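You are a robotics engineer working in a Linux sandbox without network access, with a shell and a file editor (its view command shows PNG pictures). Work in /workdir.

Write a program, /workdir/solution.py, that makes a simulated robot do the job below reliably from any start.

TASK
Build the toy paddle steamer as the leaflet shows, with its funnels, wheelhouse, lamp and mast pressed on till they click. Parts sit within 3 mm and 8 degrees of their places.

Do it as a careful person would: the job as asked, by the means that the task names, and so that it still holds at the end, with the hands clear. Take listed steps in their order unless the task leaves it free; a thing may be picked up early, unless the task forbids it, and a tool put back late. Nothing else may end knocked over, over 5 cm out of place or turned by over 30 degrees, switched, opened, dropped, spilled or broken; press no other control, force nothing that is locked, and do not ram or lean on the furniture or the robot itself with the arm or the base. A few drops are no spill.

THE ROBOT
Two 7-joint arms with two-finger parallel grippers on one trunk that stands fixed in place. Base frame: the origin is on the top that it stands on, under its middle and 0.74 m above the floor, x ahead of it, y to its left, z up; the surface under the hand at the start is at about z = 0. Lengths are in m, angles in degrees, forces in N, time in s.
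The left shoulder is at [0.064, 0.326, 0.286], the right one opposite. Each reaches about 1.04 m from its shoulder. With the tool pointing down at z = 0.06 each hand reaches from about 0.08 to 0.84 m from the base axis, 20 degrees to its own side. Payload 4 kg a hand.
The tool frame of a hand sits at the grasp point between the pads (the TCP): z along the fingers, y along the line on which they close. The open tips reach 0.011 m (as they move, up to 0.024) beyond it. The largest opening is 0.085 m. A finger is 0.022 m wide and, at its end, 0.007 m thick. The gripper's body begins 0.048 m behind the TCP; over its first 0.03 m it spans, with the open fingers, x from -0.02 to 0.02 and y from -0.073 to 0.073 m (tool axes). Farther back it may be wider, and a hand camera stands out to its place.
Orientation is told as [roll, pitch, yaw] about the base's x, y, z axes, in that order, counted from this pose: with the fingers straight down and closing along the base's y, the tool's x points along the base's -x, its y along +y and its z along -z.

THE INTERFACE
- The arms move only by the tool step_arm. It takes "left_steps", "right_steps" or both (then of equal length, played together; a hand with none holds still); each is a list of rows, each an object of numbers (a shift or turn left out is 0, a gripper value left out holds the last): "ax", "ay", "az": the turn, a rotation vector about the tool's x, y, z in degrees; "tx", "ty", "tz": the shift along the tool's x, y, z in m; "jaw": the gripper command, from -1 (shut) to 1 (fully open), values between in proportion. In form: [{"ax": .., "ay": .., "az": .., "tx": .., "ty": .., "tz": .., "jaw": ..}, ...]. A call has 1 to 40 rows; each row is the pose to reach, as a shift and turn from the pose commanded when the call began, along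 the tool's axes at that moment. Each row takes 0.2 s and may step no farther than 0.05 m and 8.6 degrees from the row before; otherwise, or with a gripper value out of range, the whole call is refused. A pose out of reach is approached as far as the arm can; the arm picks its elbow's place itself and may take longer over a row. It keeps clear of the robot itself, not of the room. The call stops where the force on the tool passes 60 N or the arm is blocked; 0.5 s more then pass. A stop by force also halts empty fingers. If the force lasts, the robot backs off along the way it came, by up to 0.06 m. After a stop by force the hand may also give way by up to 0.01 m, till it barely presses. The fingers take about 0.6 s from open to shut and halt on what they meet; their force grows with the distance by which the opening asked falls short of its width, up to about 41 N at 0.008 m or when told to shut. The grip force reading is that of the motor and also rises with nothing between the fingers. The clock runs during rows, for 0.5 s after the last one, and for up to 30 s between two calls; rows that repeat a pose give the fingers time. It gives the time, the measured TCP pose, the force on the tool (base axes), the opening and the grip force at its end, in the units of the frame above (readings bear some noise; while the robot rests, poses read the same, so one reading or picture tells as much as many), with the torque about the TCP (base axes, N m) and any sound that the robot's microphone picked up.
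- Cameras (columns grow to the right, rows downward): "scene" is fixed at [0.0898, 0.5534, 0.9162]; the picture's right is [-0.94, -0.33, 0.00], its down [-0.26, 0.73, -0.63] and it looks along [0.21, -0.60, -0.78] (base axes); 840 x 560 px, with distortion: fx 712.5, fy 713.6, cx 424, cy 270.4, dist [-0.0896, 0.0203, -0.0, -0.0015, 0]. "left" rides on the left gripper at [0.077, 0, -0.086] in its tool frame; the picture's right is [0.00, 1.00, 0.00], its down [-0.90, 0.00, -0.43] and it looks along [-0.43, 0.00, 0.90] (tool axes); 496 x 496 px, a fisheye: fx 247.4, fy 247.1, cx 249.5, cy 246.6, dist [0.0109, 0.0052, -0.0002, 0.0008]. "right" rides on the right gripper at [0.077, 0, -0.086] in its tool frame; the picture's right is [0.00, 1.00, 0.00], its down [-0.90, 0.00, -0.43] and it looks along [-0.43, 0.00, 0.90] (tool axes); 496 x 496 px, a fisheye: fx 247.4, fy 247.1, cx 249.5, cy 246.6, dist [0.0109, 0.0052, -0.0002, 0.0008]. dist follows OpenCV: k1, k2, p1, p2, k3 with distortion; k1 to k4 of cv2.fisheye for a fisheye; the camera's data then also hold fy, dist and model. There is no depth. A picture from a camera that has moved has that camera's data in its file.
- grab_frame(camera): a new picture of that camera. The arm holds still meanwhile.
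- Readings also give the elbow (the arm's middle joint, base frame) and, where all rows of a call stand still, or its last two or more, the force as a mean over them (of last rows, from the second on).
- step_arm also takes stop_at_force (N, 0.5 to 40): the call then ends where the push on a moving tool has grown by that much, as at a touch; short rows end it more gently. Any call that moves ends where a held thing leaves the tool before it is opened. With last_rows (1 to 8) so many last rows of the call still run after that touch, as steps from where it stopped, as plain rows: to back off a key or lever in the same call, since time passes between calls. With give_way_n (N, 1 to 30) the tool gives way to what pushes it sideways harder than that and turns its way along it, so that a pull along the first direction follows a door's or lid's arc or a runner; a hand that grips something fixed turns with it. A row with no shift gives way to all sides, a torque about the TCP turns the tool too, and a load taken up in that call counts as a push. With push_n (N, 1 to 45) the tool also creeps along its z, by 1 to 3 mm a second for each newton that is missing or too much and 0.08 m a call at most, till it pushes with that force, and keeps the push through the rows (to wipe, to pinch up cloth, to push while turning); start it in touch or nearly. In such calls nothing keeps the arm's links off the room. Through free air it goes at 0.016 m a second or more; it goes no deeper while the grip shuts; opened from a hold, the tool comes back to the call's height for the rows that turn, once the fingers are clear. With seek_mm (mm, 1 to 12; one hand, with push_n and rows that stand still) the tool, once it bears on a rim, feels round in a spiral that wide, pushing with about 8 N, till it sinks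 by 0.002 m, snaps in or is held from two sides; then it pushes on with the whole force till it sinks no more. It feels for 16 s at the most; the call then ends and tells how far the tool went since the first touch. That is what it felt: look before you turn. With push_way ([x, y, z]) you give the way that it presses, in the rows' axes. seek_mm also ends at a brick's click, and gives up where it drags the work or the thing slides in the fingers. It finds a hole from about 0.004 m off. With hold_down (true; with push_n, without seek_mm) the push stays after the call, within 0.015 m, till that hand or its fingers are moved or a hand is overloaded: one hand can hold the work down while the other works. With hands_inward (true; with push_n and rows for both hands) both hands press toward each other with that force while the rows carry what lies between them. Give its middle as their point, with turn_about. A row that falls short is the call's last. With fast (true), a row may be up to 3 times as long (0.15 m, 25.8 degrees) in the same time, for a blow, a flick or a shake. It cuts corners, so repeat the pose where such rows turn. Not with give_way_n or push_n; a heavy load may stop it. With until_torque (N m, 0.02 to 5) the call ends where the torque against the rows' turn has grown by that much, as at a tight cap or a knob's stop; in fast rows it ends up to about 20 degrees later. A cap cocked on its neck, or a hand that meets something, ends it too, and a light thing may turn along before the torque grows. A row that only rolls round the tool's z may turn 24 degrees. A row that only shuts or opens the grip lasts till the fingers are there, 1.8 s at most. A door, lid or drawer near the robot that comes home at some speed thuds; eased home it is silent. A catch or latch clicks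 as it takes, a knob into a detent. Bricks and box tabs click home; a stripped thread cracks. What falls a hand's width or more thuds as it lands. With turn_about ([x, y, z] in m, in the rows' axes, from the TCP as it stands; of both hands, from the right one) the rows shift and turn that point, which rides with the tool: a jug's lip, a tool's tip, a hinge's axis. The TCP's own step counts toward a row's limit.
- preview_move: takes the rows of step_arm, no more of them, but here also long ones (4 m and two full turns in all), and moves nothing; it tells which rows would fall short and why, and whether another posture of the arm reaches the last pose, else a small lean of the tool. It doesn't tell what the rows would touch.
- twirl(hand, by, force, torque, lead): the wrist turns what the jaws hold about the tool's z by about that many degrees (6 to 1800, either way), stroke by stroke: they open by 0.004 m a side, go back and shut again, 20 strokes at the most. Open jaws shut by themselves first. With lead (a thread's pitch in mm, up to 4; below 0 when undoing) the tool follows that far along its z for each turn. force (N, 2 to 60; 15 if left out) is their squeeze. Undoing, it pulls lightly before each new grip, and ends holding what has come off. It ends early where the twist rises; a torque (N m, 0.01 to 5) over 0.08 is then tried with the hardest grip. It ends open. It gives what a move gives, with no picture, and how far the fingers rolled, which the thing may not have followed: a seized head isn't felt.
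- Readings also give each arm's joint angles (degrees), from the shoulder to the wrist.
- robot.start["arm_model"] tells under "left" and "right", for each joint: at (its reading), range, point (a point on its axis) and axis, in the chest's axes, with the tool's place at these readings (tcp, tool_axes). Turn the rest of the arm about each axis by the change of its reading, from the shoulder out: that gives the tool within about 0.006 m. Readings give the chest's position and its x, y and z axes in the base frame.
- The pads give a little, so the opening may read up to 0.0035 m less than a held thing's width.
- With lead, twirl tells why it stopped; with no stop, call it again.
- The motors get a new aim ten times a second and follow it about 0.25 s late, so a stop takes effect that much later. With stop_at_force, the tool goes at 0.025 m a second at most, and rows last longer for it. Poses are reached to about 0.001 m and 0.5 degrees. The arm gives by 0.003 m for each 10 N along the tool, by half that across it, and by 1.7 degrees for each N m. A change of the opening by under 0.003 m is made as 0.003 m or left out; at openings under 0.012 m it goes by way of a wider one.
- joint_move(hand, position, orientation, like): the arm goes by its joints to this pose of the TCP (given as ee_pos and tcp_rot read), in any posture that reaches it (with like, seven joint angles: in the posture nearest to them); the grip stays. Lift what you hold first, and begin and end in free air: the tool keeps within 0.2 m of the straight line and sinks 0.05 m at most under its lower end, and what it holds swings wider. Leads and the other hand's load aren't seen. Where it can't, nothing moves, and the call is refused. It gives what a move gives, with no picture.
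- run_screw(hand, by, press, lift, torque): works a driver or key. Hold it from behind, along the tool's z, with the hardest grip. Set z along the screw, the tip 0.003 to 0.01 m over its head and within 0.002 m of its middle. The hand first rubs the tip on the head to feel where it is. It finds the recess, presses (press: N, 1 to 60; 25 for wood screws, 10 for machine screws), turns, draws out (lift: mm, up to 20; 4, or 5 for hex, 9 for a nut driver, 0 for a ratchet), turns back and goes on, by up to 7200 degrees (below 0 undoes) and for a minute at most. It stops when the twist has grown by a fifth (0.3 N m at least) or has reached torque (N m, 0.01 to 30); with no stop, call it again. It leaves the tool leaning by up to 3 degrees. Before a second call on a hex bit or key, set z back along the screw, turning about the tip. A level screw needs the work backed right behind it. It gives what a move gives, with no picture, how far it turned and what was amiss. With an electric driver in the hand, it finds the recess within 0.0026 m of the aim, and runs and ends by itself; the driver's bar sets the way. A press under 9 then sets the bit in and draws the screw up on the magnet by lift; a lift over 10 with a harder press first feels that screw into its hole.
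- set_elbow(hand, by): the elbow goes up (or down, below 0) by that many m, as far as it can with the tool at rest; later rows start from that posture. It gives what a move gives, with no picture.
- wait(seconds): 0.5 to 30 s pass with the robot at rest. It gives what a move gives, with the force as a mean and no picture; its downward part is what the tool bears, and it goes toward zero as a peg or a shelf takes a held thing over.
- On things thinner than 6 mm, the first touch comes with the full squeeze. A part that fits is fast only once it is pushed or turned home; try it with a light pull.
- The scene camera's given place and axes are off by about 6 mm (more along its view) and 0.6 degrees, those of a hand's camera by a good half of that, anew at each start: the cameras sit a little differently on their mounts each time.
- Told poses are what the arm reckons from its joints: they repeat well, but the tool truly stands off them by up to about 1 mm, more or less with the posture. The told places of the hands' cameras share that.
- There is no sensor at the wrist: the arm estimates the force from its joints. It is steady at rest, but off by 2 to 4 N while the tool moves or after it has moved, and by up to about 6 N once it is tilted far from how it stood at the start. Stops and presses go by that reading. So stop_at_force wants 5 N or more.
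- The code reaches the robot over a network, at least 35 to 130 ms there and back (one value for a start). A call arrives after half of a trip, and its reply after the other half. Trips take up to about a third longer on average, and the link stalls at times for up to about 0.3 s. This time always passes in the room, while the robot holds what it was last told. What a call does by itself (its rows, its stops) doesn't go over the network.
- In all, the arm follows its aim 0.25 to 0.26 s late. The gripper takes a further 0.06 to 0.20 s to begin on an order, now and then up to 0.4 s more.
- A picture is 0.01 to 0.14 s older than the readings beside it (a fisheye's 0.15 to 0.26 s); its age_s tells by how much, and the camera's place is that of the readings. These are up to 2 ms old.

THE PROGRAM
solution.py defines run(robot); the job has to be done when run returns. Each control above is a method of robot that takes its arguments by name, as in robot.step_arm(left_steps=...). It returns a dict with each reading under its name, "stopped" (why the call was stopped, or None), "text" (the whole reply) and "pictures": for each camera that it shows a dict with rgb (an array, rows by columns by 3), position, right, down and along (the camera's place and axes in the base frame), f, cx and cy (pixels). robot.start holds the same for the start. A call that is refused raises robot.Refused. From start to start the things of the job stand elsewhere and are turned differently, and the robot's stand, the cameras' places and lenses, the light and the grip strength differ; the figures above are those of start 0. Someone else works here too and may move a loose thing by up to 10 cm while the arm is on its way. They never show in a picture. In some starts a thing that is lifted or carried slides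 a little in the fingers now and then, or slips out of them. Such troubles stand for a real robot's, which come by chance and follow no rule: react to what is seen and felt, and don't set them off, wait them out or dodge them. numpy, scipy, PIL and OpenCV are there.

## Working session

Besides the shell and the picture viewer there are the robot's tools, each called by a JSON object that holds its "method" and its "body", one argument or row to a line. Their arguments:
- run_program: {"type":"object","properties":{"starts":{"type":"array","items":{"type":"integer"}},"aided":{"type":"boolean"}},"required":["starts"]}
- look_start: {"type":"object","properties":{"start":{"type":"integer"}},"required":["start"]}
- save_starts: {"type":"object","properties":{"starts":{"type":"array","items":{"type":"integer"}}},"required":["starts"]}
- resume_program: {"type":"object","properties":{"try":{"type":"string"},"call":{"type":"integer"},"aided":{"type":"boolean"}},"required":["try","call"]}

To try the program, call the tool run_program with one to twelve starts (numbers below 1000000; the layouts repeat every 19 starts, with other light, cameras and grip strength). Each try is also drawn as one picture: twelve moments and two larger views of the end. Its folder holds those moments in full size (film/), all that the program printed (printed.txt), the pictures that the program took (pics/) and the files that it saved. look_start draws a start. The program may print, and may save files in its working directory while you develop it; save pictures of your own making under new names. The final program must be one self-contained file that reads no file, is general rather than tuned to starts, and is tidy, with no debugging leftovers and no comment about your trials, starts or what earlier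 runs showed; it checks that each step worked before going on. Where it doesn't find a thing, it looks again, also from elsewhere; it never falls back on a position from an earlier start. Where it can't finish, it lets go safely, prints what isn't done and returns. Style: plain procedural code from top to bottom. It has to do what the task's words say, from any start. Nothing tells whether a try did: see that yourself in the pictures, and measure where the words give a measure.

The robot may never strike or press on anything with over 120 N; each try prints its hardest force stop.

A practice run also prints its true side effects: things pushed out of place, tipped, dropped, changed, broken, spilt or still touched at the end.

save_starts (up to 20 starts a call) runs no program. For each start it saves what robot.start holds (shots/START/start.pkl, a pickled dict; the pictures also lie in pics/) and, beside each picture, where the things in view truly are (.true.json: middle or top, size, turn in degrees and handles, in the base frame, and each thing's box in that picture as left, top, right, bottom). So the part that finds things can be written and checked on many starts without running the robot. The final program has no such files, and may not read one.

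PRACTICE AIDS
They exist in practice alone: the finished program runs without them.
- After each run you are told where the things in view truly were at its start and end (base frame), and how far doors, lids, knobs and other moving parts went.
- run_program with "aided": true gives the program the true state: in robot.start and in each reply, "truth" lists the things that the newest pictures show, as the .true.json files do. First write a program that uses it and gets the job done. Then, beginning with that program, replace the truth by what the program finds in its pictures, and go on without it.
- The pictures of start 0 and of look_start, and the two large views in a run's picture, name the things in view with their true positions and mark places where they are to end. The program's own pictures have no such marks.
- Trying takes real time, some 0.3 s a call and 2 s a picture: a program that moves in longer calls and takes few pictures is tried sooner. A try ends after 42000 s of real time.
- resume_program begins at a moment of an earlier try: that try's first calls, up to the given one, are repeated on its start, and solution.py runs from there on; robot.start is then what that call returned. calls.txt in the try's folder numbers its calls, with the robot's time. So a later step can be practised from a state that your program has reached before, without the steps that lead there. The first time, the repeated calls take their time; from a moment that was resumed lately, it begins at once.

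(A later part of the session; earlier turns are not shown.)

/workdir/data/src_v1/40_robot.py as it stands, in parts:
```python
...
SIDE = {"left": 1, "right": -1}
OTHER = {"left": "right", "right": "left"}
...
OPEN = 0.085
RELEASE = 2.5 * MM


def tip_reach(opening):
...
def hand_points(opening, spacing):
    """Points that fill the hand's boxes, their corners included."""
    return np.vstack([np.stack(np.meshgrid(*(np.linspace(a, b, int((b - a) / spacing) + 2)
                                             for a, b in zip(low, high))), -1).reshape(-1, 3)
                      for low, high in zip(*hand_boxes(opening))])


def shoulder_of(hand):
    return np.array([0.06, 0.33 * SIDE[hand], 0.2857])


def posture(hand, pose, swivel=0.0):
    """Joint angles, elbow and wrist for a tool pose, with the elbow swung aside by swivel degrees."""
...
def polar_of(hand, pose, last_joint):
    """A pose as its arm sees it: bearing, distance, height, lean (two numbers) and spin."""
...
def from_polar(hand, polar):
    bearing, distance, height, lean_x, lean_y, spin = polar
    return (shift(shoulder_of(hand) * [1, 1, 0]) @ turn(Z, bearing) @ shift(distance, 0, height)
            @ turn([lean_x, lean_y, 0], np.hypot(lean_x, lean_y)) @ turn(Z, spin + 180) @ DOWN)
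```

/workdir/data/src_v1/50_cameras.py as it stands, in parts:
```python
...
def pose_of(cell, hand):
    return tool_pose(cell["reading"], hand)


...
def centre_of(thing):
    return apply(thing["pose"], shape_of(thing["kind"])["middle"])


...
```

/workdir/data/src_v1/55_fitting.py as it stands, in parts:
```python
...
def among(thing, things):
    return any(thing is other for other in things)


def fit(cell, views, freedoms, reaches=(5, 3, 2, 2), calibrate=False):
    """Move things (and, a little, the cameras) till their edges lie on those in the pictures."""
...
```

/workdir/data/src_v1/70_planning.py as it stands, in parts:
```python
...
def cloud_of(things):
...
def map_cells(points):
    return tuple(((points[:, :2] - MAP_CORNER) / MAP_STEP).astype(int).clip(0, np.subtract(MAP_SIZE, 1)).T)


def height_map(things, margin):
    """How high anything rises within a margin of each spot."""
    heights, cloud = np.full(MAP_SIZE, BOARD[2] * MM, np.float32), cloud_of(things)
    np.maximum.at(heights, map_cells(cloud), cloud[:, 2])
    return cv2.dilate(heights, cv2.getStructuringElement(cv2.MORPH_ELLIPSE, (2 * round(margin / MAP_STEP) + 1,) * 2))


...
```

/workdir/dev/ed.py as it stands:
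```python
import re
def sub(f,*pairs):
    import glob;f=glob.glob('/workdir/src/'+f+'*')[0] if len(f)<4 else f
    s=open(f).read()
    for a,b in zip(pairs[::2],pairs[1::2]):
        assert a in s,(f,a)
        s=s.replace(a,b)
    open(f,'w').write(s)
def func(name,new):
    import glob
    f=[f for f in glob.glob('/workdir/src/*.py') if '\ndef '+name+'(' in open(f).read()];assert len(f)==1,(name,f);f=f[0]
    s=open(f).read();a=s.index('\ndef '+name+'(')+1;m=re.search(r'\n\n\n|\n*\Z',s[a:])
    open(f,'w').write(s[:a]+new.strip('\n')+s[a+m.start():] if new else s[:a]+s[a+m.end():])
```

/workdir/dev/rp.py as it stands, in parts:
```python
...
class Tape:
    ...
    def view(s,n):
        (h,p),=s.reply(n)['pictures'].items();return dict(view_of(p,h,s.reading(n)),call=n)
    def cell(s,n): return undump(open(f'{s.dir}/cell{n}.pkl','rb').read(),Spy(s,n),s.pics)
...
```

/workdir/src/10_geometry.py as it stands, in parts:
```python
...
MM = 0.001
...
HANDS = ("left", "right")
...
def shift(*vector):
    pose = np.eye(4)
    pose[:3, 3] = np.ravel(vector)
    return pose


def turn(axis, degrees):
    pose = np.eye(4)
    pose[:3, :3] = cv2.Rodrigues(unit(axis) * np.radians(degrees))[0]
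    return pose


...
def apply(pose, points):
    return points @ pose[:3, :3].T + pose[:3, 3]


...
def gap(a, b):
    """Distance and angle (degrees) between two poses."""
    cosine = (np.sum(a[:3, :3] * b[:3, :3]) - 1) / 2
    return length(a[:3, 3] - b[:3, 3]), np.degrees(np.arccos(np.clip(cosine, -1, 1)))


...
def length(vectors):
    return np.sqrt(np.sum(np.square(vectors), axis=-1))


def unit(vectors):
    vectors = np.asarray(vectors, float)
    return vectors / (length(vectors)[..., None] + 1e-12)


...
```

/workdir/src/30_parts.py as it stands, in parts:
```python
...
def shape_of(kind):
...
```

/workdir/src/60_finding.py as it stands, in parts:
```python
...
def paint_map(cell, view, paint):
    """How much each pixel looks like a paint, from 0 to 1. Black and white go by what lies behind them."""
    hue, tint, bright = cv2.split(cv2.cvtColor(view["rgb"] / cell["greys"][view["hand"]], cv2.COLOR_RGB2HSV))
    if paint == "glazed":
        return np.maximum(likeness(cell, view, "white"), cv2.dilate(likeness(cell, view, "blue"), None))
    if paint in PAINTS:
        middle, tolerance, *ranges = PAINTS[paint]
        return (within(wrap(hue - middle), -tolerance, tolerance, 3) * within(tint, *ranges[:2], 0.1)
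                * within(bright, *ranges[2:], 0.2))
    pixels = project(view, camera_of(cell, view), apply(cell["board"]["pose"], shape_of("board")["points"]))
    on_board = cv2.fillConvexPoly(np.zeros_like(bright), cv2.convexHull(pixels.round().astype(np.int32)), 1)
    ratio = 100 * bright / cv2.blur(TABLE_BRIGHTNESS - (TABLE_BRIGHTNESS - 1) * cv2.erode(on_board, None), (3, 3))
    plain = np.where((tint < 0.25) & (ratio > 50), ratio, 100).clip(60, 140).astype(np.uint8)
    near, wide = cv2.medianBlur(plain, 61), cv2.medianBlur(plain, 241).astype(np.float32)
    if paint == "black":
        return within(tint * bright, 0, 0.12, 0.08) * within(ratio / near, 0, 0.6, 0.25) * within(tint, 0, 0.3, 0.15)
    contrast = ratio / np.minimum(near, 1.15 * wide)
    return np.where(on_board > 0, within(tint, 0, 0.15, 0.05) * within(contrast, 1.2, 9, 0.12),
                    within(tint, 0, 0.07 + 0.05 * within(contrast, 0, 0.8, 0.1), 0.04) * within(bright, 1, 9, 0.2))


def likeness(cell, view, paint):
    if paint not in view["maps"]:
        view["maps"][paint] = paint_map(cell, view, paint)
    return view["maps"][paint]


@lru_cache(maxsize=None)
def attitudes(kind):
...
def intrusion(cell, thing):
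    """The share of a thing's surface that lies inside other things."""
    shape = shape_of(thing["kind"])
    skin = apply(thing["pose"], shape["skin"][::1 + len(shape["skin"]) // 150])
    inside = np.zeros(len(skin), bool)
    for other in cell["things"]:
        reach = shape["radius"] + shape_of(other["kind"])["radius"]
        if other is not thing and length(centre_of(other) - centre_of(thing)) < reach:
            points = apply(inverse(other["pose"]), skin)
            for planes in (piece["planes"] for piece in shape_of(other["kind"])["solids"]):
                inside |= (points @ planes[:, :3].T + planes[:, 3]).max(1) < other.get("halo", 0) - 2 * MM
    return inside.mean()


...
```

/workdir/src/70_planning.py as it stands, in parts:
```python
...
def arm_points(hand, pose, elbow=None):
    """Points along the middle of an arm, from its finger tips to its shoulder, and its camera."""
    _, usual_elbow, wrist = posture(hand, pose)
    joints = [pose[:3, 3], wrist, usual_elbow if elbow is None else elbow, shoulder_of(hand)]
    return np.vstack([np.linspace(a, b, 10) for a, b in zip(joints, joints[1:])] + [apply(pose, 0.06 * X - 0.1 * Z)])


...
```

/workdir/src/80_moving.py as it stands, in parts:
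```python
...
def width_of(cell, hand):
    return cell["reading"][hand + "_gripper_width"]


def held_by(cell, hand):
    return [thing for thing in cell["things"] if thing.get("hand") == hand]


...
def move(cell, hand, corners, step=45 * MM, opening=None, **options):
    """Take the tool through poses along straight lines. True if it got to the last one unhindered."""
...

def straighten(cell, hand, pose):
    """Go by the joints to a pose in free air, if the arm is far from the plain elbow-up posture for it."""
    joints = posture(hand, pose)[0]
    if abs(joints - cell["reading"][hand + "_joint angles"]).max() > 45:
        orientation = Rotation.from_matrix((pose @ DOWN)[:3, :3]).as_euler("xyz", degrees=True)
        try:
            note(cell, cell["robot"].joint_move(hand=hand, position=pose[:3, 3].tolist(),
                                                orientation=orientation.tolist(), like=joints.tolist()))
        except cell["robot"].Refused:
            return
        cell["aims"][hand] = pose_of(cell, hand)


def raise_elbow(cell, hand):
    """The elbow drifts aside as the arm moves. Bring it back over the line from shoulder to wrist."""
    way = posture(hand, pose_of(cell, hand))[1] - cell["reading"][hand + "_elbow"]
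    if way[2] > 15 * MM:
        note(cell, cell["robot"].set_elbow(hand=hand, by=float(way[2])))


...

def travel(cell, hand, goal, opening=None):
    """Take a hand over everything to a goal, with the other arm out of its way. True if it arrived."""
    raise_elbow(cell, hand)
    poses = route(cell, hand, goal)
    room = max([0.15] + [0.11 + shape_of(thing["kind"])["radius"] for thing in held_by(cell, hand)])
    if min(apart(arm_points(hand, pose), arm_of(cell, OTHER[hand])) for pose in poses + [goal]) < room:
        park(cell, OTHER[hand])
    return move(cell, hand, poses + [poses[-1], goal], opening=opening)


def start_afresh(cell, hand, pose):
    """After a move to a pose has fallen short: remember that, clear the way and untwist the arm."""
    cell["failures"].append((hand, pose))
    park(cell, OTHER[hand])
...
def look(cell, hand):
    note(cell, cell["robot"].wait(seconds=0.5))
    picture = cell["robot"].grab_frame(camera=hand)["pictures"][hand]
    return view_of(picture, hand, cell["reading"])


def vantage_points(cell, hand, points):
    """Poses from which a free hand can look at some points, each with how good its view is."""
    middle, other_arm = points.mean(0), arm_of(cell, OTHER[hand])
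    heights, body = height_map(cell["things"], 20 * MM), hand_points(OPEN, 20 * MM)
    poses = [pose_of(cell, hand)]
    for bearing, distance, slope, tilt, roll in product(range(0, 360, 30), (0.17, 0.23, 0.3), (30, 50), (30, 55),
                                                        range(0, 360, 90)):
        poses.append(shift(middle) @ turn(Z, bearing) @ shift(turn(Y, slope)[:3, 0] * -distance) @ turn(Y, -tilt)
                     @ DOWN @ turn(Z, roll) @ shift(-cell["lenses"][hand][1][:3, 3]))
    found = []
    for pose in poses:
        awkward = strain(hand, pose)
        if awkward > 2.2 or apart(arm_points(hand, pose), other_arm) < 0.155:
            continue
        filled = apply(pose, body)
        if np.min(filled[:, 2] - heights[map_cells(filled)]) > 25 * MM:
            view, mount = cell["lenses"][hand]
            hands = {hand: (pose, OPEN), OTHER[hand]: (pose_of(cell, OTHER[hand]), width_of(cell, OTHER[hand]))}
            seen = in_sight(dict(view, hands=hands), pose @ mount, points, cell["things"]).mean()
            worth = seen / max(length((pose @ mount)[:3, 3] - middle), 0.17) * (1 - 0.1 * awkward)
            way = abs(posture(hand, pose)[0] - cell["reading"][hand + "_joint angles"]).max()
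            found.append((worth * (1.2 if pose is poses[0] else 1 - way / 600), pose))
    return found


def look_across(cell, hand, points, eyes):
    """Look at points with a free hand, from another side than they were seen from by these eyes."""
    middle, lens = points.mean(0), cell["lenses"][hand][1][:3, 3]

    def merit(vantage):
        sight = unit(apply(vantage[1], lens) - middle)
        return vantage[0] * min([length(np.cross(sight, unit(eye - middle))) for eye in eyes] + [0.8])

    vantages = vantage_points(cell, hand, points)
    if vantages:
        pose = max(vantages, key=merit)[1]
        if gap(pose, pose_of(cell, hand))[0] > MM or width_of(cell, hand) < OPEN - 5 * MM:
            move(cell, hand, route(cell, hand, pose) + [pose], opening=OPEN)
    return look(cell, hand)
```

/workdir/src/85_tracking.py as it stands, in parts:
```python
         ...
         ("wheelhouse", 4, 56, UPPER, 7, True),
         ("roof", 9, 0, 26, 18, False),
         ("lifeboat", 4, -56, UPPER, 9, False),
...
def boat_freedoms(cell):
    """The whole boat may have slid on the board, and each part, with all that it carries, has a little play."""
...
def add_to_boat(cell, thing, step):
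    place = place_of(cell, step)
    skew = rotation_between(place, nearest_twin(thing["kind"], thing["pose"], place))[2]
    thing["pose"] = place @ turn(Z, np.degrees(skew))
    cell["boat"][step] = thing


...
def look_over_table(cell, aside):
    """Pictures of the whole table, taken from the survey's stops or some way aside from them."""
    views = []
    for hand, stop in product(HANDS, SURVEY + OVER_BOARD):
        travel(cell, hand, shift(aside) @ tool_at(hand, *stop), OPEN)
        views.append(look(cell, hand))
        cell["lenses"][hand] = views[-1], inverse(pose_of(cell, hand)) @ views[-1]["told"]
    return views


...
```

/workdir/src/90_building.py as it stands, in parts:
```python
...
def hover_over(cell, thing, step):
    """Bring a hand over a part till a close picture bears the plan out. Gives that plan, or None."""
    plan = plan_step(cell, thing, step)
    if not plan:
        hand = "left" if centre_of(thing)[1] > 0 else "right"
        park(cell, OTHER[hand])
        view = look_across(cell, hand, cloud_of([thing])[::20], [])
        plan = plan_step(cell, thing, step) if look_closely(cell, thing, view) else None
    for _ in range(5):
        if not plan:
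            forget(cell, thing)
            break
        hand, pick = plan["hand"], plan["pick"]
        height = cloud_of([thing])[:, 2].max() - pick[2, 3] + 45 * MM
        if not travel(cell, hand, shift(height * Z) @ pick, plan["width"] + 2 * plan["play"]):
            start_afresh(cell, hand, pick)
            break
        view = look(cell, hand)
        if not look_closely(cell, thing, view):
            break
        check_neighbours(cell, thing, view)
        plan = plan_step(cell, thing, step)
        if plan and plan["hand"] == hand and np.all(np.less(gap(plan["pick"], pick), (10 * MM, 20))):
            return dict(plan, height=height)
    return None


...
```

```bash
cd /workdir && cat dev/plan0.py dev/det1.py; ls data | tr '\n' ' '
```

```text
exec(open('/workdir/dev/lib.py').read())
KINDS=sys.argv[1].split(',')
for s in map(int,sys.argv[2:]):
    cell=pickle.load(open(f'data/cell{s}.pkl','rb'));cell.update(reading=pickle.load(open(f'shots/{s}/start.pkl','rb')),failures=[]);cell['boat']={0:the(cell,'hull')};line=f'{s}: ';t0=time.time()
    for step in range(1,18):
        k=STEPS[step][0];t=min(loose_parts(cell,[k]),key=lambda t:gap(t['pose'],place_of(cell,step))[0])
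        for _ in range(3 if k in KINDS or KINDS==['all'] else 0):
            p=plan_step(cell,t,step)
            line+=f"{k[:4]} "+(f"{p['hand'][0]}{p['cost']:.1f}({angle(p['pick'][:3,2],-Z):.0f},{angle(p['place'][:3,2],-Z):.0f}) " if p else 'NONE ')
            if not p or p['direct']: break
            t['pose']=p['place']@inverse(p['pick'])@t['pose'];line+=f"->{(centre_of(t)*1e3).round()}{t['pose'][:3,2]} "
        t['pose']=place_of(cell,step);cell['boat'][step]=t
    print(line,round(time.time()-t0))
exec(open('/workdir/dev/lib.py').read())
ORDER=['hull','main deck','saloon','upper deck','axle','funnel','funnel','lifeboat','orange ring','wheelhouse','white ring','roof','lamp','flag','barrel','funnel top','funnel top','mast']
def true_err(t,T):
    k=t['kind'];c=apply(t['pose'],shape_of(k)['middle']);Q=[q for q in T if q['kind']==k or ('ring' in k and 'ring' in q['kind'])]
    if not Q: return 0,0,0
    q=min(Q,key=lambda q:length(c-q['centre']));tilt=angle(t['pose'][:3,2],Z);qt=q['tilt'];dy=0
    if k in REVERSIBLE: tilt=min(tilt,180-tilt);qt=min(qt,180-qt)
    if k=='axle': tilt=abs(90-angle(t['pose'][:3,1],Z))
    if qt==90 and k not in('barrel','lamp'): dy=wrap(heading(t['pose'][:3,2])-q['yaw']+(90 if k=='funnel' else 0))
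    elif k not in ROUND and qt<45: dy=wrap(heading(t['pose'][:3,0])-q['yaw'],180 if k in TWO_ENDED else 360)
    return length(c-q['centre'])*1e3,tilt-qt,dy
_tp=try_pose
_od=oddness
def oddness(cell,t):
    cell['log'].append(t);return _od(cell,t)
def start_cell(V):
    cell=dict(things=[dict(kind='arm base',pose=shift(shoulder_of(h)*[1,1,0]),halo=8*MM) for h in HANDS]+[dict(kind='trunk',pose=np.eye(4),halo=8*MM)],board=None,greys={},mounts={h:np.eye(4) for h in HANDS},slack=4,log=[])
    balance_colours(cell,V[2:])
    b=cell['board']=find_board(cell,V)
    b['half']=np.array(BOARD[:2])*MM
    cell['things'].append(search(cell,V[6:],'hull'))
    cell['slack']=.45
    fit(cell,V,[resting_freedom(cell,t,5) for t in cell['things'][3:]],(16,12,8,5,3,2),True)
    for k in ORDER[1:3]: cell['things'].append(search(cell,V[6:],k))
    fit(cell,V,[resting_freedom(cell,t,5) for t in cell['things'][3:]],(5,3,2,2),True)
    b=cell['board']=find_board(cell,V);b['half']=np.array(BOARD[:2])*MM
    for v in V: v['maps']={}
    cell['things'].append(find_leaflet(cell,V))
    return cell
if __name__=='__main__':
  for s in map(int,sys.argv[1:]):
    t0=time.time();V=survey_views(s);T=truth(s);cell=start_cell(V);b=cell['board'];L=cell['things'][-1]
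    T+=[dict(kind='hull',centre=b['pose'][:3,3]+[b['half'][0]-.15,-.0065,.059],tilt=0,yaw=-90),dict(kind='mast',centre=b['pose'][:3,3]+[b['half'][0]-.05,-.26,.05],tilt=0,yaw=0)]
    print('START',s,b['pose'][:2,3]*1e3,b['half']*1e3,round(heading(b['pose'][:3,0]),1),'leaf',(inverse(b['pose'])@L['pose'])[:2,3]*1e3,round(L['matched']/L['shown'],2),round(time.time()-t0,1));ims=[];line=''
    for i,k in enumerate(ORDER):
        if i>2: cell['log']=[];t=search(cell,V[:8]+V[9:11],k)
        else: t=cell['things'][i+3]
        if 'pose' not in t: print('  none',k);continue
        if i>2: cell['things'].append(t)
        e=true_err(t,T);wrong=max([q['score'] for q in cell['log'] if q['kind']==k and true_err(q,T)[0]>20]+[0])
        line+=f"{k[:4]} {t['score']*100:.0f}/{wrong*100:.0f} "
        if e[0]>2.5 or abs(e[1])>5 or abs(e[2])>6: print('  BAD',k,np.round(e,1),round(t['score'],2))
        v=t['views'][0];ims.append(zoom(v,camera_of(cell,v),apply(t['pose'],shape_of(k)['middle']),shape_of(k)['radius']*1.2,200,k,[edge_points(v,camera_of(cell,v),t,cell['things'])]))
    ims+=[zoom(v,camera_of(cell,v),apply(L['pose'],np.array([.04,.2*SIDE[v['hand']],.06])),.2,200,'',[edge_points(v,camera_of(cell,v),L,cell['things'])]) for v in V[:2]];print(' ',line,round(time.time()-t0));sheet(ims,10,f'pics/det{s}.png')
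    pickle.dump(dict(cell,log=[],things=[{k:v for k,v in t.items() if k!='views'} for t in cell['things']]),open(f'data/cell{s}.pkl','wb'))
cal.pkl cell0.pkl cell1.pkl cell10.pkl cell11.pkl cell12.pkl cell13.pkl cell14.pkl cell15.pkl cell16.pkl cell17.pkl cell18.pkl cell2.pkl cell3.pkl cell4.pkl cell5.pkl cell6.pkl cell7.pkl cell8.pkl cell9.pkl col.pkl src_v1 survey0.pkl survey1.pkl survey10.pkl survey11.pkl survey12.pkl survey13.pkl survey14.pkl survey15.pkl survey16.pkl survey17.pkl survey18.pkl survey2.pkl survey3.pkl survey4.pkl survey5.pkl survey6.pkl survey7.pkl survey8.pkl survey9.pkl 
```

```bash
cd /workdir && cp -r src data/src_v2 && python - <<'E'
exec(open('dev/ed.py').read())
func('arm_points','''
def arm_balls(hand, pose, opening=OPEN, elbow=None):
    """Balls (middle and radius) that fill an arm from its finger tips to its shoulder."""
    _, usual_elbow, wrist = posture(hand, pose)
    pad = opening / 2 / MM
    half = [(0, pad + 5, 0, 25), (0, pad + 10, -40, 30), (0, 35, -75, 44), (0, 0, -120, 52), (-44, 0, -105, 30),
            (80, 0, -98, 31), (53, 25, -158, 38)]
    balls = np.array([(x, side * y, z, radius) for x, y, z, radius in half for side in (1, -1)]) * MM
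    joints = [apply(pose, -0.16 * Z), wrist, usual_elbow if elbow is None else elbow, shoulder_of(hand)]
    links = np.vstack([np.linspace(a, b, 10) for a, b in zip(joints, joints[1:])])
    return np.c_[np.vstack([apply(pose, balls[:, :3]), links]), np.r_[balls[:, 3], np.full(len(links), 0.05)]]
''')
func('apart','''
def apart(balls, others):
    return (length(balls[:, None, :3] - others[:, :3]) - balls[:, 3:] - others[:, 3]).min()
''')
func('arm_of','''
def arm_of(cell, hand):
    return arm_balls(hand, pose_of(cell, hand), width_of(cell, hand), np.array(cell["reading"][hand + "_elbow"]))
''')
E
cat > /tmp/a.py <<'E'
exec(open('/workdir/dev/rp.py').read())
for s in range(96,108):
    T=Tape(f'016_start{s}',0);ok=[];last=-9
    for n,(name,r) in T.rec.items():
        if name!='step_arm' or isinstance(r,str): continue
        c={'reading':r};A,B=arm_of(c,'left'),arm_of(c,'right');D=length(A[:,None,:3]-B[:,:3])-A[:,3:]-B[:,3];i,j=np.unravel_index(D.argmin(),D.shape)
        k=[k for k in r if 'out of reach' in k]
        if k:
            if n>last+12: print(s,n,k[0][0],r[k[0]][:75],'gap',round(D.min()*1e3),i,j,pose_of(c,'left')[:3,3]*1e3,pose_of(c,'right')[:3,3]*1e3,[round(length(posture(h,pose_of(c,h))[1]-r[h+'_elbow'])*1e3) for h in HANDS])
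            last=n
        else: ok.append(round(D.min()*1e3))
    print(s,'ok',sorted(set(ok))[:8])
E
OMP_NUM_THREADS=1 python /tmp/a.py 2>&1 | tail -50; grep -B3 -A3 'travel.*out of reach' runs/016_start{96,99,102}/printed.txt | sed "s/  */ /g" | cut -c1-270
```

```text
96 108 l row 25 (row 25: the arm would meet the other arm; short by 0.006 m and 1.0  gap 1 26 40 [ 191.3 -370.4   72.7] [ 379.8 -472.2  239.8] [2, 21]
96 169 l row 24 (row 24: the arm would meet the other arm; short by 0.016 m and 5.0  gap -21 4 13 [387.3 155.3 266.9] [356.4 -25.2 162.1] [176, 30]
96 244 r row 10 (row 10: the arm would meet the other arm; short by 0.016 m and 5.0  gap -17 23 14 [355.1 -80.7 137. ] [ 378.9 -364.3  232.4] [58, 1]
96 303 r row 6 (row 6: the arm would meet the other arm; short by 0.03 m and 6.0 deg gap -23 23 18 [356.2 -63.1 173.7] [ 375.4 -324.2  226.6] [75, 11]
96 ok [-26, -24, -23, -22, -21, -20, -19, -18]
97 237 r row 12 (row 12: the arm would meet the other arm; short by 0.003 m and 1.0  gap -18 23 13 [305.1 -79.8 138.5] [ 388.1 -363.2  233.9] [93, 10]
97 ok [-16, -15, -14, 22, 28, 30, 31, 33]
98 ok [22, 27, 29, 30, 33, 34, 35, 37]
99 ok [21, 27, 31, 32, 33, 35, 36, 37]
100 245 r row 19 (row 19: the arm would meet the other arm; short by 0.01 m and 5.0 d gap -19 23 14 [305.  -79.3 138.3] [ 381.3 -326.4  230.7] [134, 13]
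100 ok [-20, 26, 30, 31, 32, 36, 37, 39]
101 ok [22, 24, 25, 41, 49, 50, 51, 52]
102 300 l row 20 (row 20: the arm would meet the other arm; short by 0.012 m and 2.0  gap 9 23 42 [346.4 -64.8 180.1] [ 379.6 -471.8  240.4] [126, 6]
102 ok [9, 22, 24, 25, 26, 31, 32, 33]
103 52 r row 12 (row 12: the arm would meet the other arm; short by 0.018 m and 1.0  gap -20 13 8 [356.3  -4.3 100.8] [ 405.  -161.3  165.1] [10, 73]
103 287 r row 16 (row 16: the arm would meet the other arm; short by 0.011 m and 5.0  gap -17 23 13 [306.7 -72.7 140.3] [ 386.3 -344.1  232.4] [64, 16]
103 ok [-17, -15, -14, -13, 23, 28, 35, 36]
104 51 r row 12 (row 12: the arm would meet the other arm; short by 0.018 m and 1.0  gap -21 13 8 [356.1  -5.5 100.5] [ 404.8 -161.4  164.7] [7, 69]
104 ok [-17, -16, 3, 6, 15, 22, 23, 24]
105 ok [41, 47, 63, 119, 200, 226, 266, 269]
106 ok [-30, 11, 12, 16, 20, 24, 30, 32]
107 239 r row 17 (row 17: the arm would meet the other arm; short by 0.01 m and 5.0 d gap -15 23 13 [305.8 -75.4 139.4] [ 384.3 -338.7  231.1] [60, 1]
107 264 r row 18 (row 18: the arm would meet the other arm; short by 0.009 m and 4.0  gap -33 21 13 [304.9 -64.9 173.2] [ 377.3 -306.4  236.1] [47, 4]
107 ok [-35, -33, -30, -21, -16, -15, -14, 4]
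runs/016_start96/printed.txt-STEP 4 upper deck call 106
runs/016_start96/printed.txt- plan upper deck (4.22, 'left', 0.006, 1, 0) 1.9s
runs/016_start96/printed.txt- 107 239s/1023 r park 16 [ 379.3 -472.6 239.9] F [-0. 2. -2.] w50.8 el21
runs/016_start96/printed.txt: 108 244s/1029 l travel 27 [ 191.3 -370.4 72.7] F [-1. 1. 2.] w66.3 el2 {'left hand out of reach, approached as far as the arm can': 'row 25 (row 25: the arm would meet the other arm; short by 0.006 m and 1.0 degrees)'}
runs/016_start96/printed.txt- !start_afresh
runs/016_start96/printed.txt- 109 245s/1030 r park 2 [ 379.7 -472.2 239.7] F [-1. 1. -2.] w50.8 el20
runs/016_start96/printed.txt- 110 252s/1036 l park 31 [380.2 472.1 239.3] F [1. 0. 2.] w66.3 el39
--
runs/016_start99/printed.txt- 338 717s/2028 l set_fingers 1 [360.9 240.4 36.6] F [ 0. -2. -0.] w16.0 el50
runs/016_start99/printed.txt- 339 719s/2038 l rise 3 [361.4 240.4 61.9] F [ 1. -1. -1.] w16.0 el42
runs/016_start99/printed.txt- 340 721s/2054 r park 2 [ 378.7 -472. 240.2] F [-0. -0. -0.] w55.6 el0
runs/016_start99/printed.txt: 341 729s/2069 l travel 34 [347.5 -63.8 179.5] F [ 4. 0. -2.] w15.6 el100 {'left hand out of reach, approached as far as the arm can': 'row 32 (row 32: the arm would meet the other arm; short by 0.012 m and 6.0 degrees)'}
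runs/016_start99/printed.txt- !start_afresh
runs/016_start99/printed.txt- 342 730s/2073 r park 2 [ 378.7 -472. 240.2] F [-0. 1. 0.] w55.6 el0
runs/016_start99/printed.txt- 343 732s/2077 l raise_elbow 0 [347.5 -64. 179.3] F [ 5. -1. -2.] w15.6 el43
--
runs/016_start102/printed.txt- 297 658s/1902 l set_fingers 1 [282.8 342. 37.5] F [-3. -2. 2.] w16.0 el28
runs/016_start102/printed.txt- 298 660s/1904 l rise 3 [282.5 342.4 62.4] F [-1. -1. -0.] w16.0 el29
runs/016_start102/printed.txt- 299 664s/1913 r park 19 [ 379.2 -472.2 240.6] F [-2. 1. 0.] w55.8 el6
runs/016_start102/printed.txt: 300 669s/1923 l travel 22 [346.4 -64.8 180.1] F [ 1. -5. -2.] w16.0 el126 {'left hand out of reach, approached as far as the arm can': 'row 20 (row 20: the arm would meet the other arm; short by 0.012 m and 2.0 degrees)'}
runs/016_start102/printed.txt- !start_afresh
runs/016_start102/printed.txt- 301 670s/1925 r park 2 [ 379.6 -471.9 240.4] F [-2. 2. 1.] w55.8 el6
runs/016_start102/printed.txt- 302 672s/1929 l raise_elbow 0 [346.7 -64.3 180.1] F [ 2. -5. -1.] w16.0 el50
```

```bash
cd /workdir && ls runs/007_start1 runs/007_start1/film; python - <<'E'
import cv2,glob,numpy as np,json
ims=[]
for s in (1,2,3,5,7,8):
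    f=sorted(glob.glob(f'runs/007_start{s}/film/*'))[1];ims.append(cv2.resize(cv2.imread(f),(520,390)))
cv2.imwrite('pics/a.png',np.vstack([np.hstack(ims[:3]),np.hstack(ims[3:])]))
for s in list(range(19)): print(s,np.round(json.load(open(f'shots/{s}/pics/000_scene.json'))['position'],2),end='; ')
for s in range(96,108): print(s,np.round(json.load(open(f'runs/016_start{s}/pics/000_scene.json'))['position'],2),end='; ')
E
```

```text
runs/007_start1:
calls.txt
film
film.png
pics
pics.pkl
printed.txt
solution.py

runs/007_start1/film:
00_0s.png
01_5s.png
02_5s.png
03_11s.png
04_11s.png
05_17s.png
06_17s.png
07_22s.png
08_22s.png
09_29s.png
10_29s.png
11_29s.png
0 [0.09 0.55 0.92]; 1 [-0.24  1.26  1.12]; 2 [-0.16  0.44  0.94]; 3 [-0.14  0.41  0.9 ]; 4 [-0.14  0.04  1.09]; 5 [0.04 0.   1.07]; 6 [ 0.02 -0.03  1.09]; 7 [-0.29  0.67  1.09]; 8 [-0.3   0.73  1.11]; 9 [-0.07  0.05  1.06]; 10 [-0.03 -0.01  1.04]; 11 [-0.79 -1.02  1.1 ]; 12 [-0.57 -0.84  0.81]; 13 [-0.58 -1.05  1.23]; 14 [-0.11  0.04  1.06]; 15 [-0.13  0.37  0.94]; 16 [-0.15 -0.04  1.4 ]; 17 [-0.64  1.05  1.2 ]; 18 [-0.16  0.41  0.96]; 96 [-0.05 -0.08  1.04]; 97 [-0.3  -0.67  1.2 ]; 98 [-0.63  1.12  1.02]; 99 [ 0.08 -0.82  0.69]; 100 [-0.67 -1.06  1.08]; 101 [-0.19  0.44  0.9 ]; 102 [-0.49 -0.78  1.45]; 103 [-0.1  -0.01  0.8 ]; 104 [-0.21  0.4   0.89]; 105 [ 0.05 -0.08  1.07]; 106 [-0.8  -1.03  1.09]; 107 [-0.1   0.15  1.07]; 
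```

View /workdir/pics/a.png

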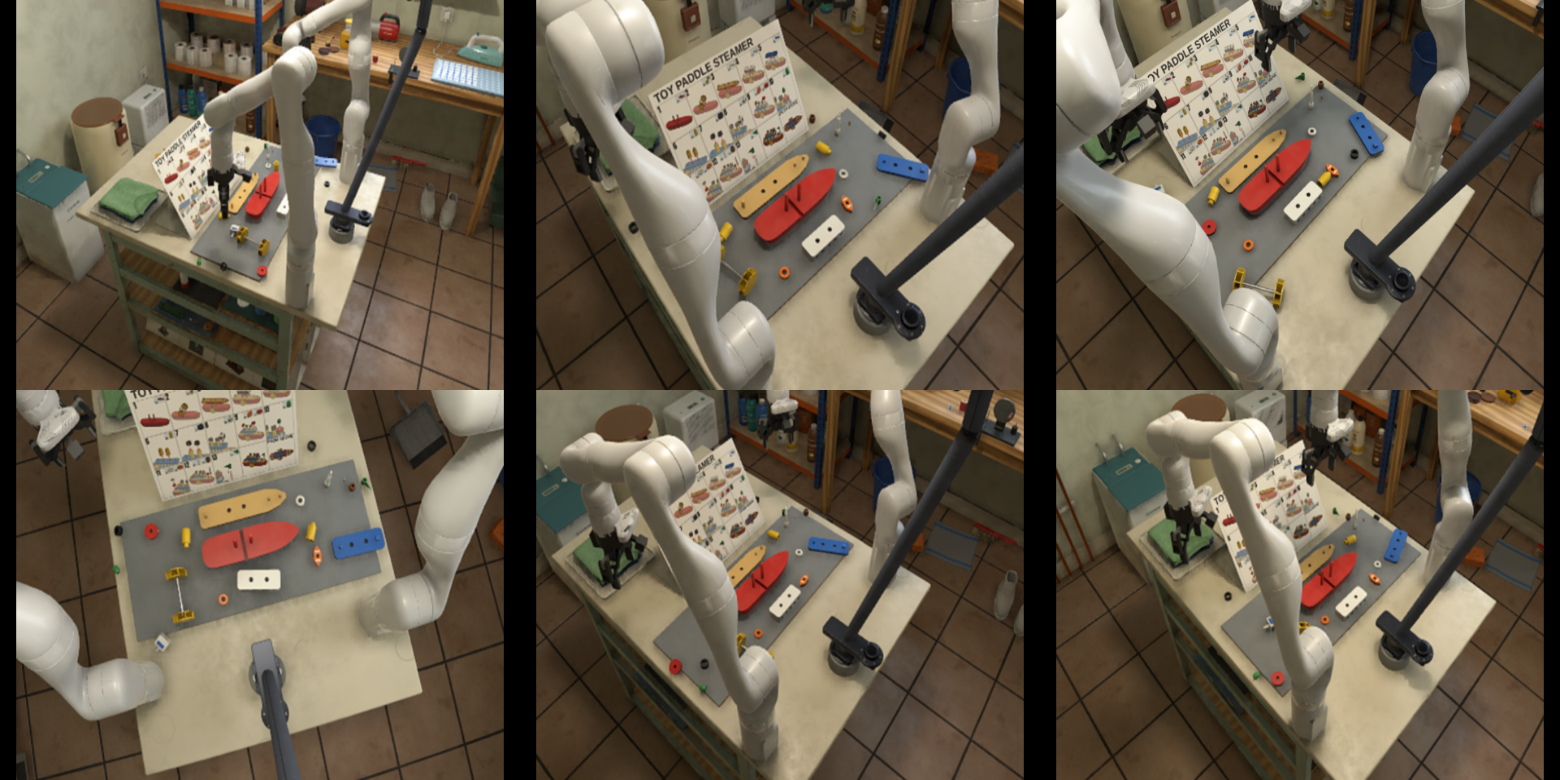

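```bash
cd /workdir && python - <<'E'
exec(open('dev/ed.py').read())
sub('40','RELEASE = 2.5 * MM\n','RELEASE = 2.5 * MM\nBETWEEN_ARMS = 30 * MM\n')
func('likeness','''
def likeness(cell, view, paint):
    """The paint map, of which each picture keeps the last."""
    if paint not in view["maps"]:
        view["maps"] = {paint: paint_map(cell, view, paint).astype(np.float32)}
    return view["maps"][paint]
''')
sub('60','''    """The share of a thing's surface that lies inside other things."""
    shape = shape_of(thing["kind"])
    skin = apply(thing["pose"], shape["skin"][::1 + len(shape["skin"]) // 150])
    inside = np.zeros(len(skin), bool)
''','''    """The share of a thing's surface, or of the layer just under it, that lies inside other things."""
    shape = shape_of(thing["kind"])
    layers = np.array([shape["skin"], shape["skin"] - 3 * MM * shape["normals"]])
    skin = apply(thing["pose"], layers[:, ::1 + len(shape["skin"]) // 150])
    inside = np.zeros(skin.shape[:2], bool)
''','''planes[:, 3]).max(1) < other.get("halo", 0) - 2 * MM
    return inside.mean()''','''planes[:, 3]).max(2) < other.get("halo", 0) - 2 * MM
    return inside.mean(1).max()''')
func('route','''
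def swing(hand, here, last_joint, goal):
    """Poses that take a hand round its shoulder to a goal."""
    start, end = polar_of(hand, here, last_joint), polar_of(hand, goal, posture(hand, goal)[0][6])
    count = int(max(gap(here, goal)[0] / 0.03, (length(end[3:] - start[3:]) + abs(end[0] - start[0]) / 2) / 7)) + 2
    return [from_polar(hand, polar) for polar in np.linspace(start, end, count)]


def route(cell, hand, goal):
    """A swing to a goal, raised as far as the things in its way require."""
    here, held = pose_of(cell, hand), held_by(cell, hand)
    poses = swing(hand, here, cell["reading"][hand + "_joint angles"][6], goal)
    body = np.vstack([hand_points(round(width_of(cell, hand), 3), 12 * MM), apply(inverse(here), cloud_of(held))])
    heights = height_map([thing for thing in cell["things"]
                          if not among(thing, held) and thing["kind"] not in ("arm base", "trunk")], 16 * MM)
    needed, leeway = [], 12 * MM + sum(0.08 * shape_of(thing["kind"])["radius"] for thing in held)
    for pose in poses:
        points = apply(pose, body)
        needed.append(pose[2, 3] + max(0, np.max(heights[map_cells(points)].clip(30 * MM) + leeway - points[:, 2])))
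    needed = np.max([needed, needed[1:] + [0], [0] + needed[:-1]], 0)
    arch = np.minimum(np.maximum.accumulate(needed), np.maximum.accumulate(needed[::-1])[::-1])
    return [shift((height - pose[2, 3]) * Z) @ pose for height, pose in zip(arch, poses)]
''')
sub('80','''def straighten(''','''def sweep(cell, hand, poses):
    """Balls that fill the room which an arm, and what it holds, needs to pass through some poses."""
    back = inverse(pose_of(cell, hand))
    return np.vstack([arm_balls(hand, pose) for pose in poses]
                     + [np.r_[apply(pose @ back, centre_of(thing)), shape_of(thing["kind"])["radius"]]
                        for pose in poses for thing in held_by(cell, hand)])


def blocked(cell, hand, poses):
    return apart(sweep(cell, hand, poses), arm_of(cell, OTHER[hand])) < 0.7 * BETWEEN_ARMS


def straighten(''')
func('park','''
def parking(hand, last_joint, bearing=24):
    return from_polar(hand, (bearing * SIDE[hand], 0.35, 0.24, 0, 0, np.clip(-SIDE[hand] * last_joint, -120, 120)))


def park(cell, hand, bearing=24):
    """Swing an arm out to its side. If the other arm is in the way, that goes first."""
    def way_out(which):
        return route(cell, which, parking(which, cell["reading"][which + "_joint angles"][6], bearing))

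    if blocked(cell, hand, way_out(hand)[1:]) and not blocked(cell, OTHER[hand], way_out(OTHER[hand])[1:]):
        move(cell, OTHER[hand], way_out(OTHER[hand]))
    return move(cell, hand, way_out(hand))
''')
func('travel','''
def travel(cell, hand, goal, opening=None):
    """Take a hand over everything to a goal, with the other arm out of its way. True if it arrived."""
    raise_elbow(cell, hand)
    for bearing in (24, 60, None):
        poses = route(cell, hand, goal)
        if not blocked(cell, hand, poses + [goal]):
            return move(cell, hand, poses + [poses[-1], goal], opening=opening)
        if bearing:
            park(cell, OTHER[hand], bearing)
            raise_elbow(cell, OTHER[hand])
    return False
''')
sub('80','''    park(cell, OTHER[hand])
    if not held_by''','''    park(cell, OTHER[hand], 60)
    if not held_by''','''def vantage_points(cell, hand, points):
    """Poses from which a free hand can look at some points, each with how good its view is."""
    middle, other_arm = points.mean(0), arm_of(cell, OTHER[hand])
''','''def vantage_points(cell, hand, points, other_arm):
    """Poses from which a free hand can look at some points, each with how good its view is."""
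    middle, (lens, mount) = points.mean(0), cell["lenses"][hand]
''','shift(-cell["lenses"][hand][1][:3, 3]))','shift(-mount[:3, 3]))','apart(arm_points(hand, pose), other_arm) < 0.155','apart(arm_balls(hand, pose), other_arm) < BETWEEN_ARMS',
'''            view, mount = cell["lenses"][hand]
''','','dict(view, hands=hands)','dict(lens, hands=hands)')
func('look_across','''
def look_across(cell, hand, points, eyes):
    """Look at points with a free hand, from another side than these eyes did. The other arm keeps room to work."""
    middle, lens = points.mean(0), cell["lenses"][hand][1][:3, 3]
    other_arm = np.vstack([arm_of(cell, OTHER[hand]) + [0, 0, height, 0] for height in (-0.06, -0.03, 0, 0.04)])

    def merit(vantage):
        sight = unit(apply(vantage[1], lens) - middle)
        return vantage[0] * min([length(np.cross(sight, unit(eye - middle))) for eye in eyes] + [0.8])

    for _, pose in sorted(vantage_points(cell, hand, points, other_arm), key=merit, reverse=True):
        last_joint, way_in = posture(hand, pose)[0][6], route(cell, hand, pose) + [pose]
        way_out = swing(hand, pose, last_joint, parking(hand, last_joint, 60))
        if gap(pose, pose_of(cell, hand))[0] < MM and width_of(cell, hand) > OPEN - 5 * MM:
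            break
        if not blocked(cell, hand, way_in[1:]) and apart(sweep(cell, hand, way_out), other_arm) > 0.7 * BETWEEN_ARMS:
            if not move(cell, hand, way_in, opening=OPEN) and apart(arm_of(cell, hand), other_arm) < BETWEEN_ARMS:
                park(cell, hand, 60)
            break
    return look(cell, hand)
''')
sub('85','''        cell["lenses"][hand] = views[-1], inverse(pose_of(cell, hand)) @ views[-1]["told"]''',
'''        cell["lenses"][hand] = dict(views[-1], rgb=None), inverse(pose_of(cell, hand)) @ views[-1]["told"]''',
'''    thing["pose"] = place @ turn(Z, np.degrees(skew))
''','''    thing.update(pose=place @ turn(Z, np.degrees(skew)), views=[])
''','("roof", 9, 0, 26, 18, False)','("roof", 9, 0.4, 26, 18, False)')
E
cat > /tmp/a.py <<'E'
exec(open('/workdir/dev/rp.py').read())
import re
for s in range(96,108):
    T=Tape(f'016_start{s}',0);line=''
    cs=sorted(int(re.findall(r'cell(\d+)',f)[0]) for f in glob.glob(T.dir+'/cell*.pkl'))
    L=open(T.dir+'/printed.txt').read().split('\n')
    ns=[int(l.split()[0]) for l in L if 'look_across' in l]
    for a,b in zip(cs,cs[1:]):
        n=[n for n in ns if a<n<b][:1]
        for pair in [(n[0]-1,n[0]+2)]*len(n)+[(269,271),(276,278)]*(s==97 and a==248) if n else []:
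            T.pics,p={},T.pics;cell=T.cell(a);T.pics=p
            V=[T.view(k) for k in pair];fit(cell,V,boat_freedoms(cell),(8,5,3,2));B=cell['boat'].values()
            line+=f"{len(B)}:{sum(t['matched'] for t in B)/sum(t['shown'] for t in B):.2f} "
    print(s,line)
E
OMP_NUM_THREADS=1 python /tmp/a.py 2>&1 | tail -50
```

```text
96 1:0.78 2:0.36 3:0.40 4:0.30 5:0.67 6:0.69 7:0.74 8:0.69 9:0.80 10:0.72 11:0.66 
97 1:0.79 2:0.34 3:0.42 4:0.42 6:0.72 7:0.70 8:0.74 9:0.84 10:0.69 10:0.32 10:0.32 11:0.75 
98 1:0.74 2:0.34 3:0.44 4:0.36 5:0.80 7:0.60 
99 1:0.74 2:0.39 3:0.59 4:0.42 6:0.74 7:0.79 8:0.76 9:0.74 10:0.71 11:0.69 
100 1:0.70 2:0.32 3:0.47 4:0.44 6:0.74 7:0.76 8:0.74 9:0.79 10:0.70 11:0.69 
101 1:0.71 2:0.15 3:0.47 4:0.36 5:0.76 6:0.70 7:0.70 
102 1:0.78 2:0.39 3:0.47 4:0.40 5:0.73 6:0.71 7:0.73 8:0.70 9:0.67 11:0.66 12:0.75 
103 1:0.88 2:0.15 3:0.42 4:0.42 6:0.71 7:0.70 8:0.71 9:0.81 10:0.71 11:0.68 
104 1:0.91 2:0.11 3:0.52 4:0.43 5:0.71 6:0.78 7:0.74 8:0.71 9:0.65 10:0.74 11:0.58 12:0.78 
105 
106 1:0.73 2:0.33 3:0.47 4:0.43 5:0.72 6:0.72 7:0.72 8:0.69 9:0.63 10:0.66 11:0.57 
107 1:0.76 2:0.33 3:0.44 4:0.41 7:0.74 8:0.73 9:0.79 10:0.72 11:0.65 12:0.72 
```

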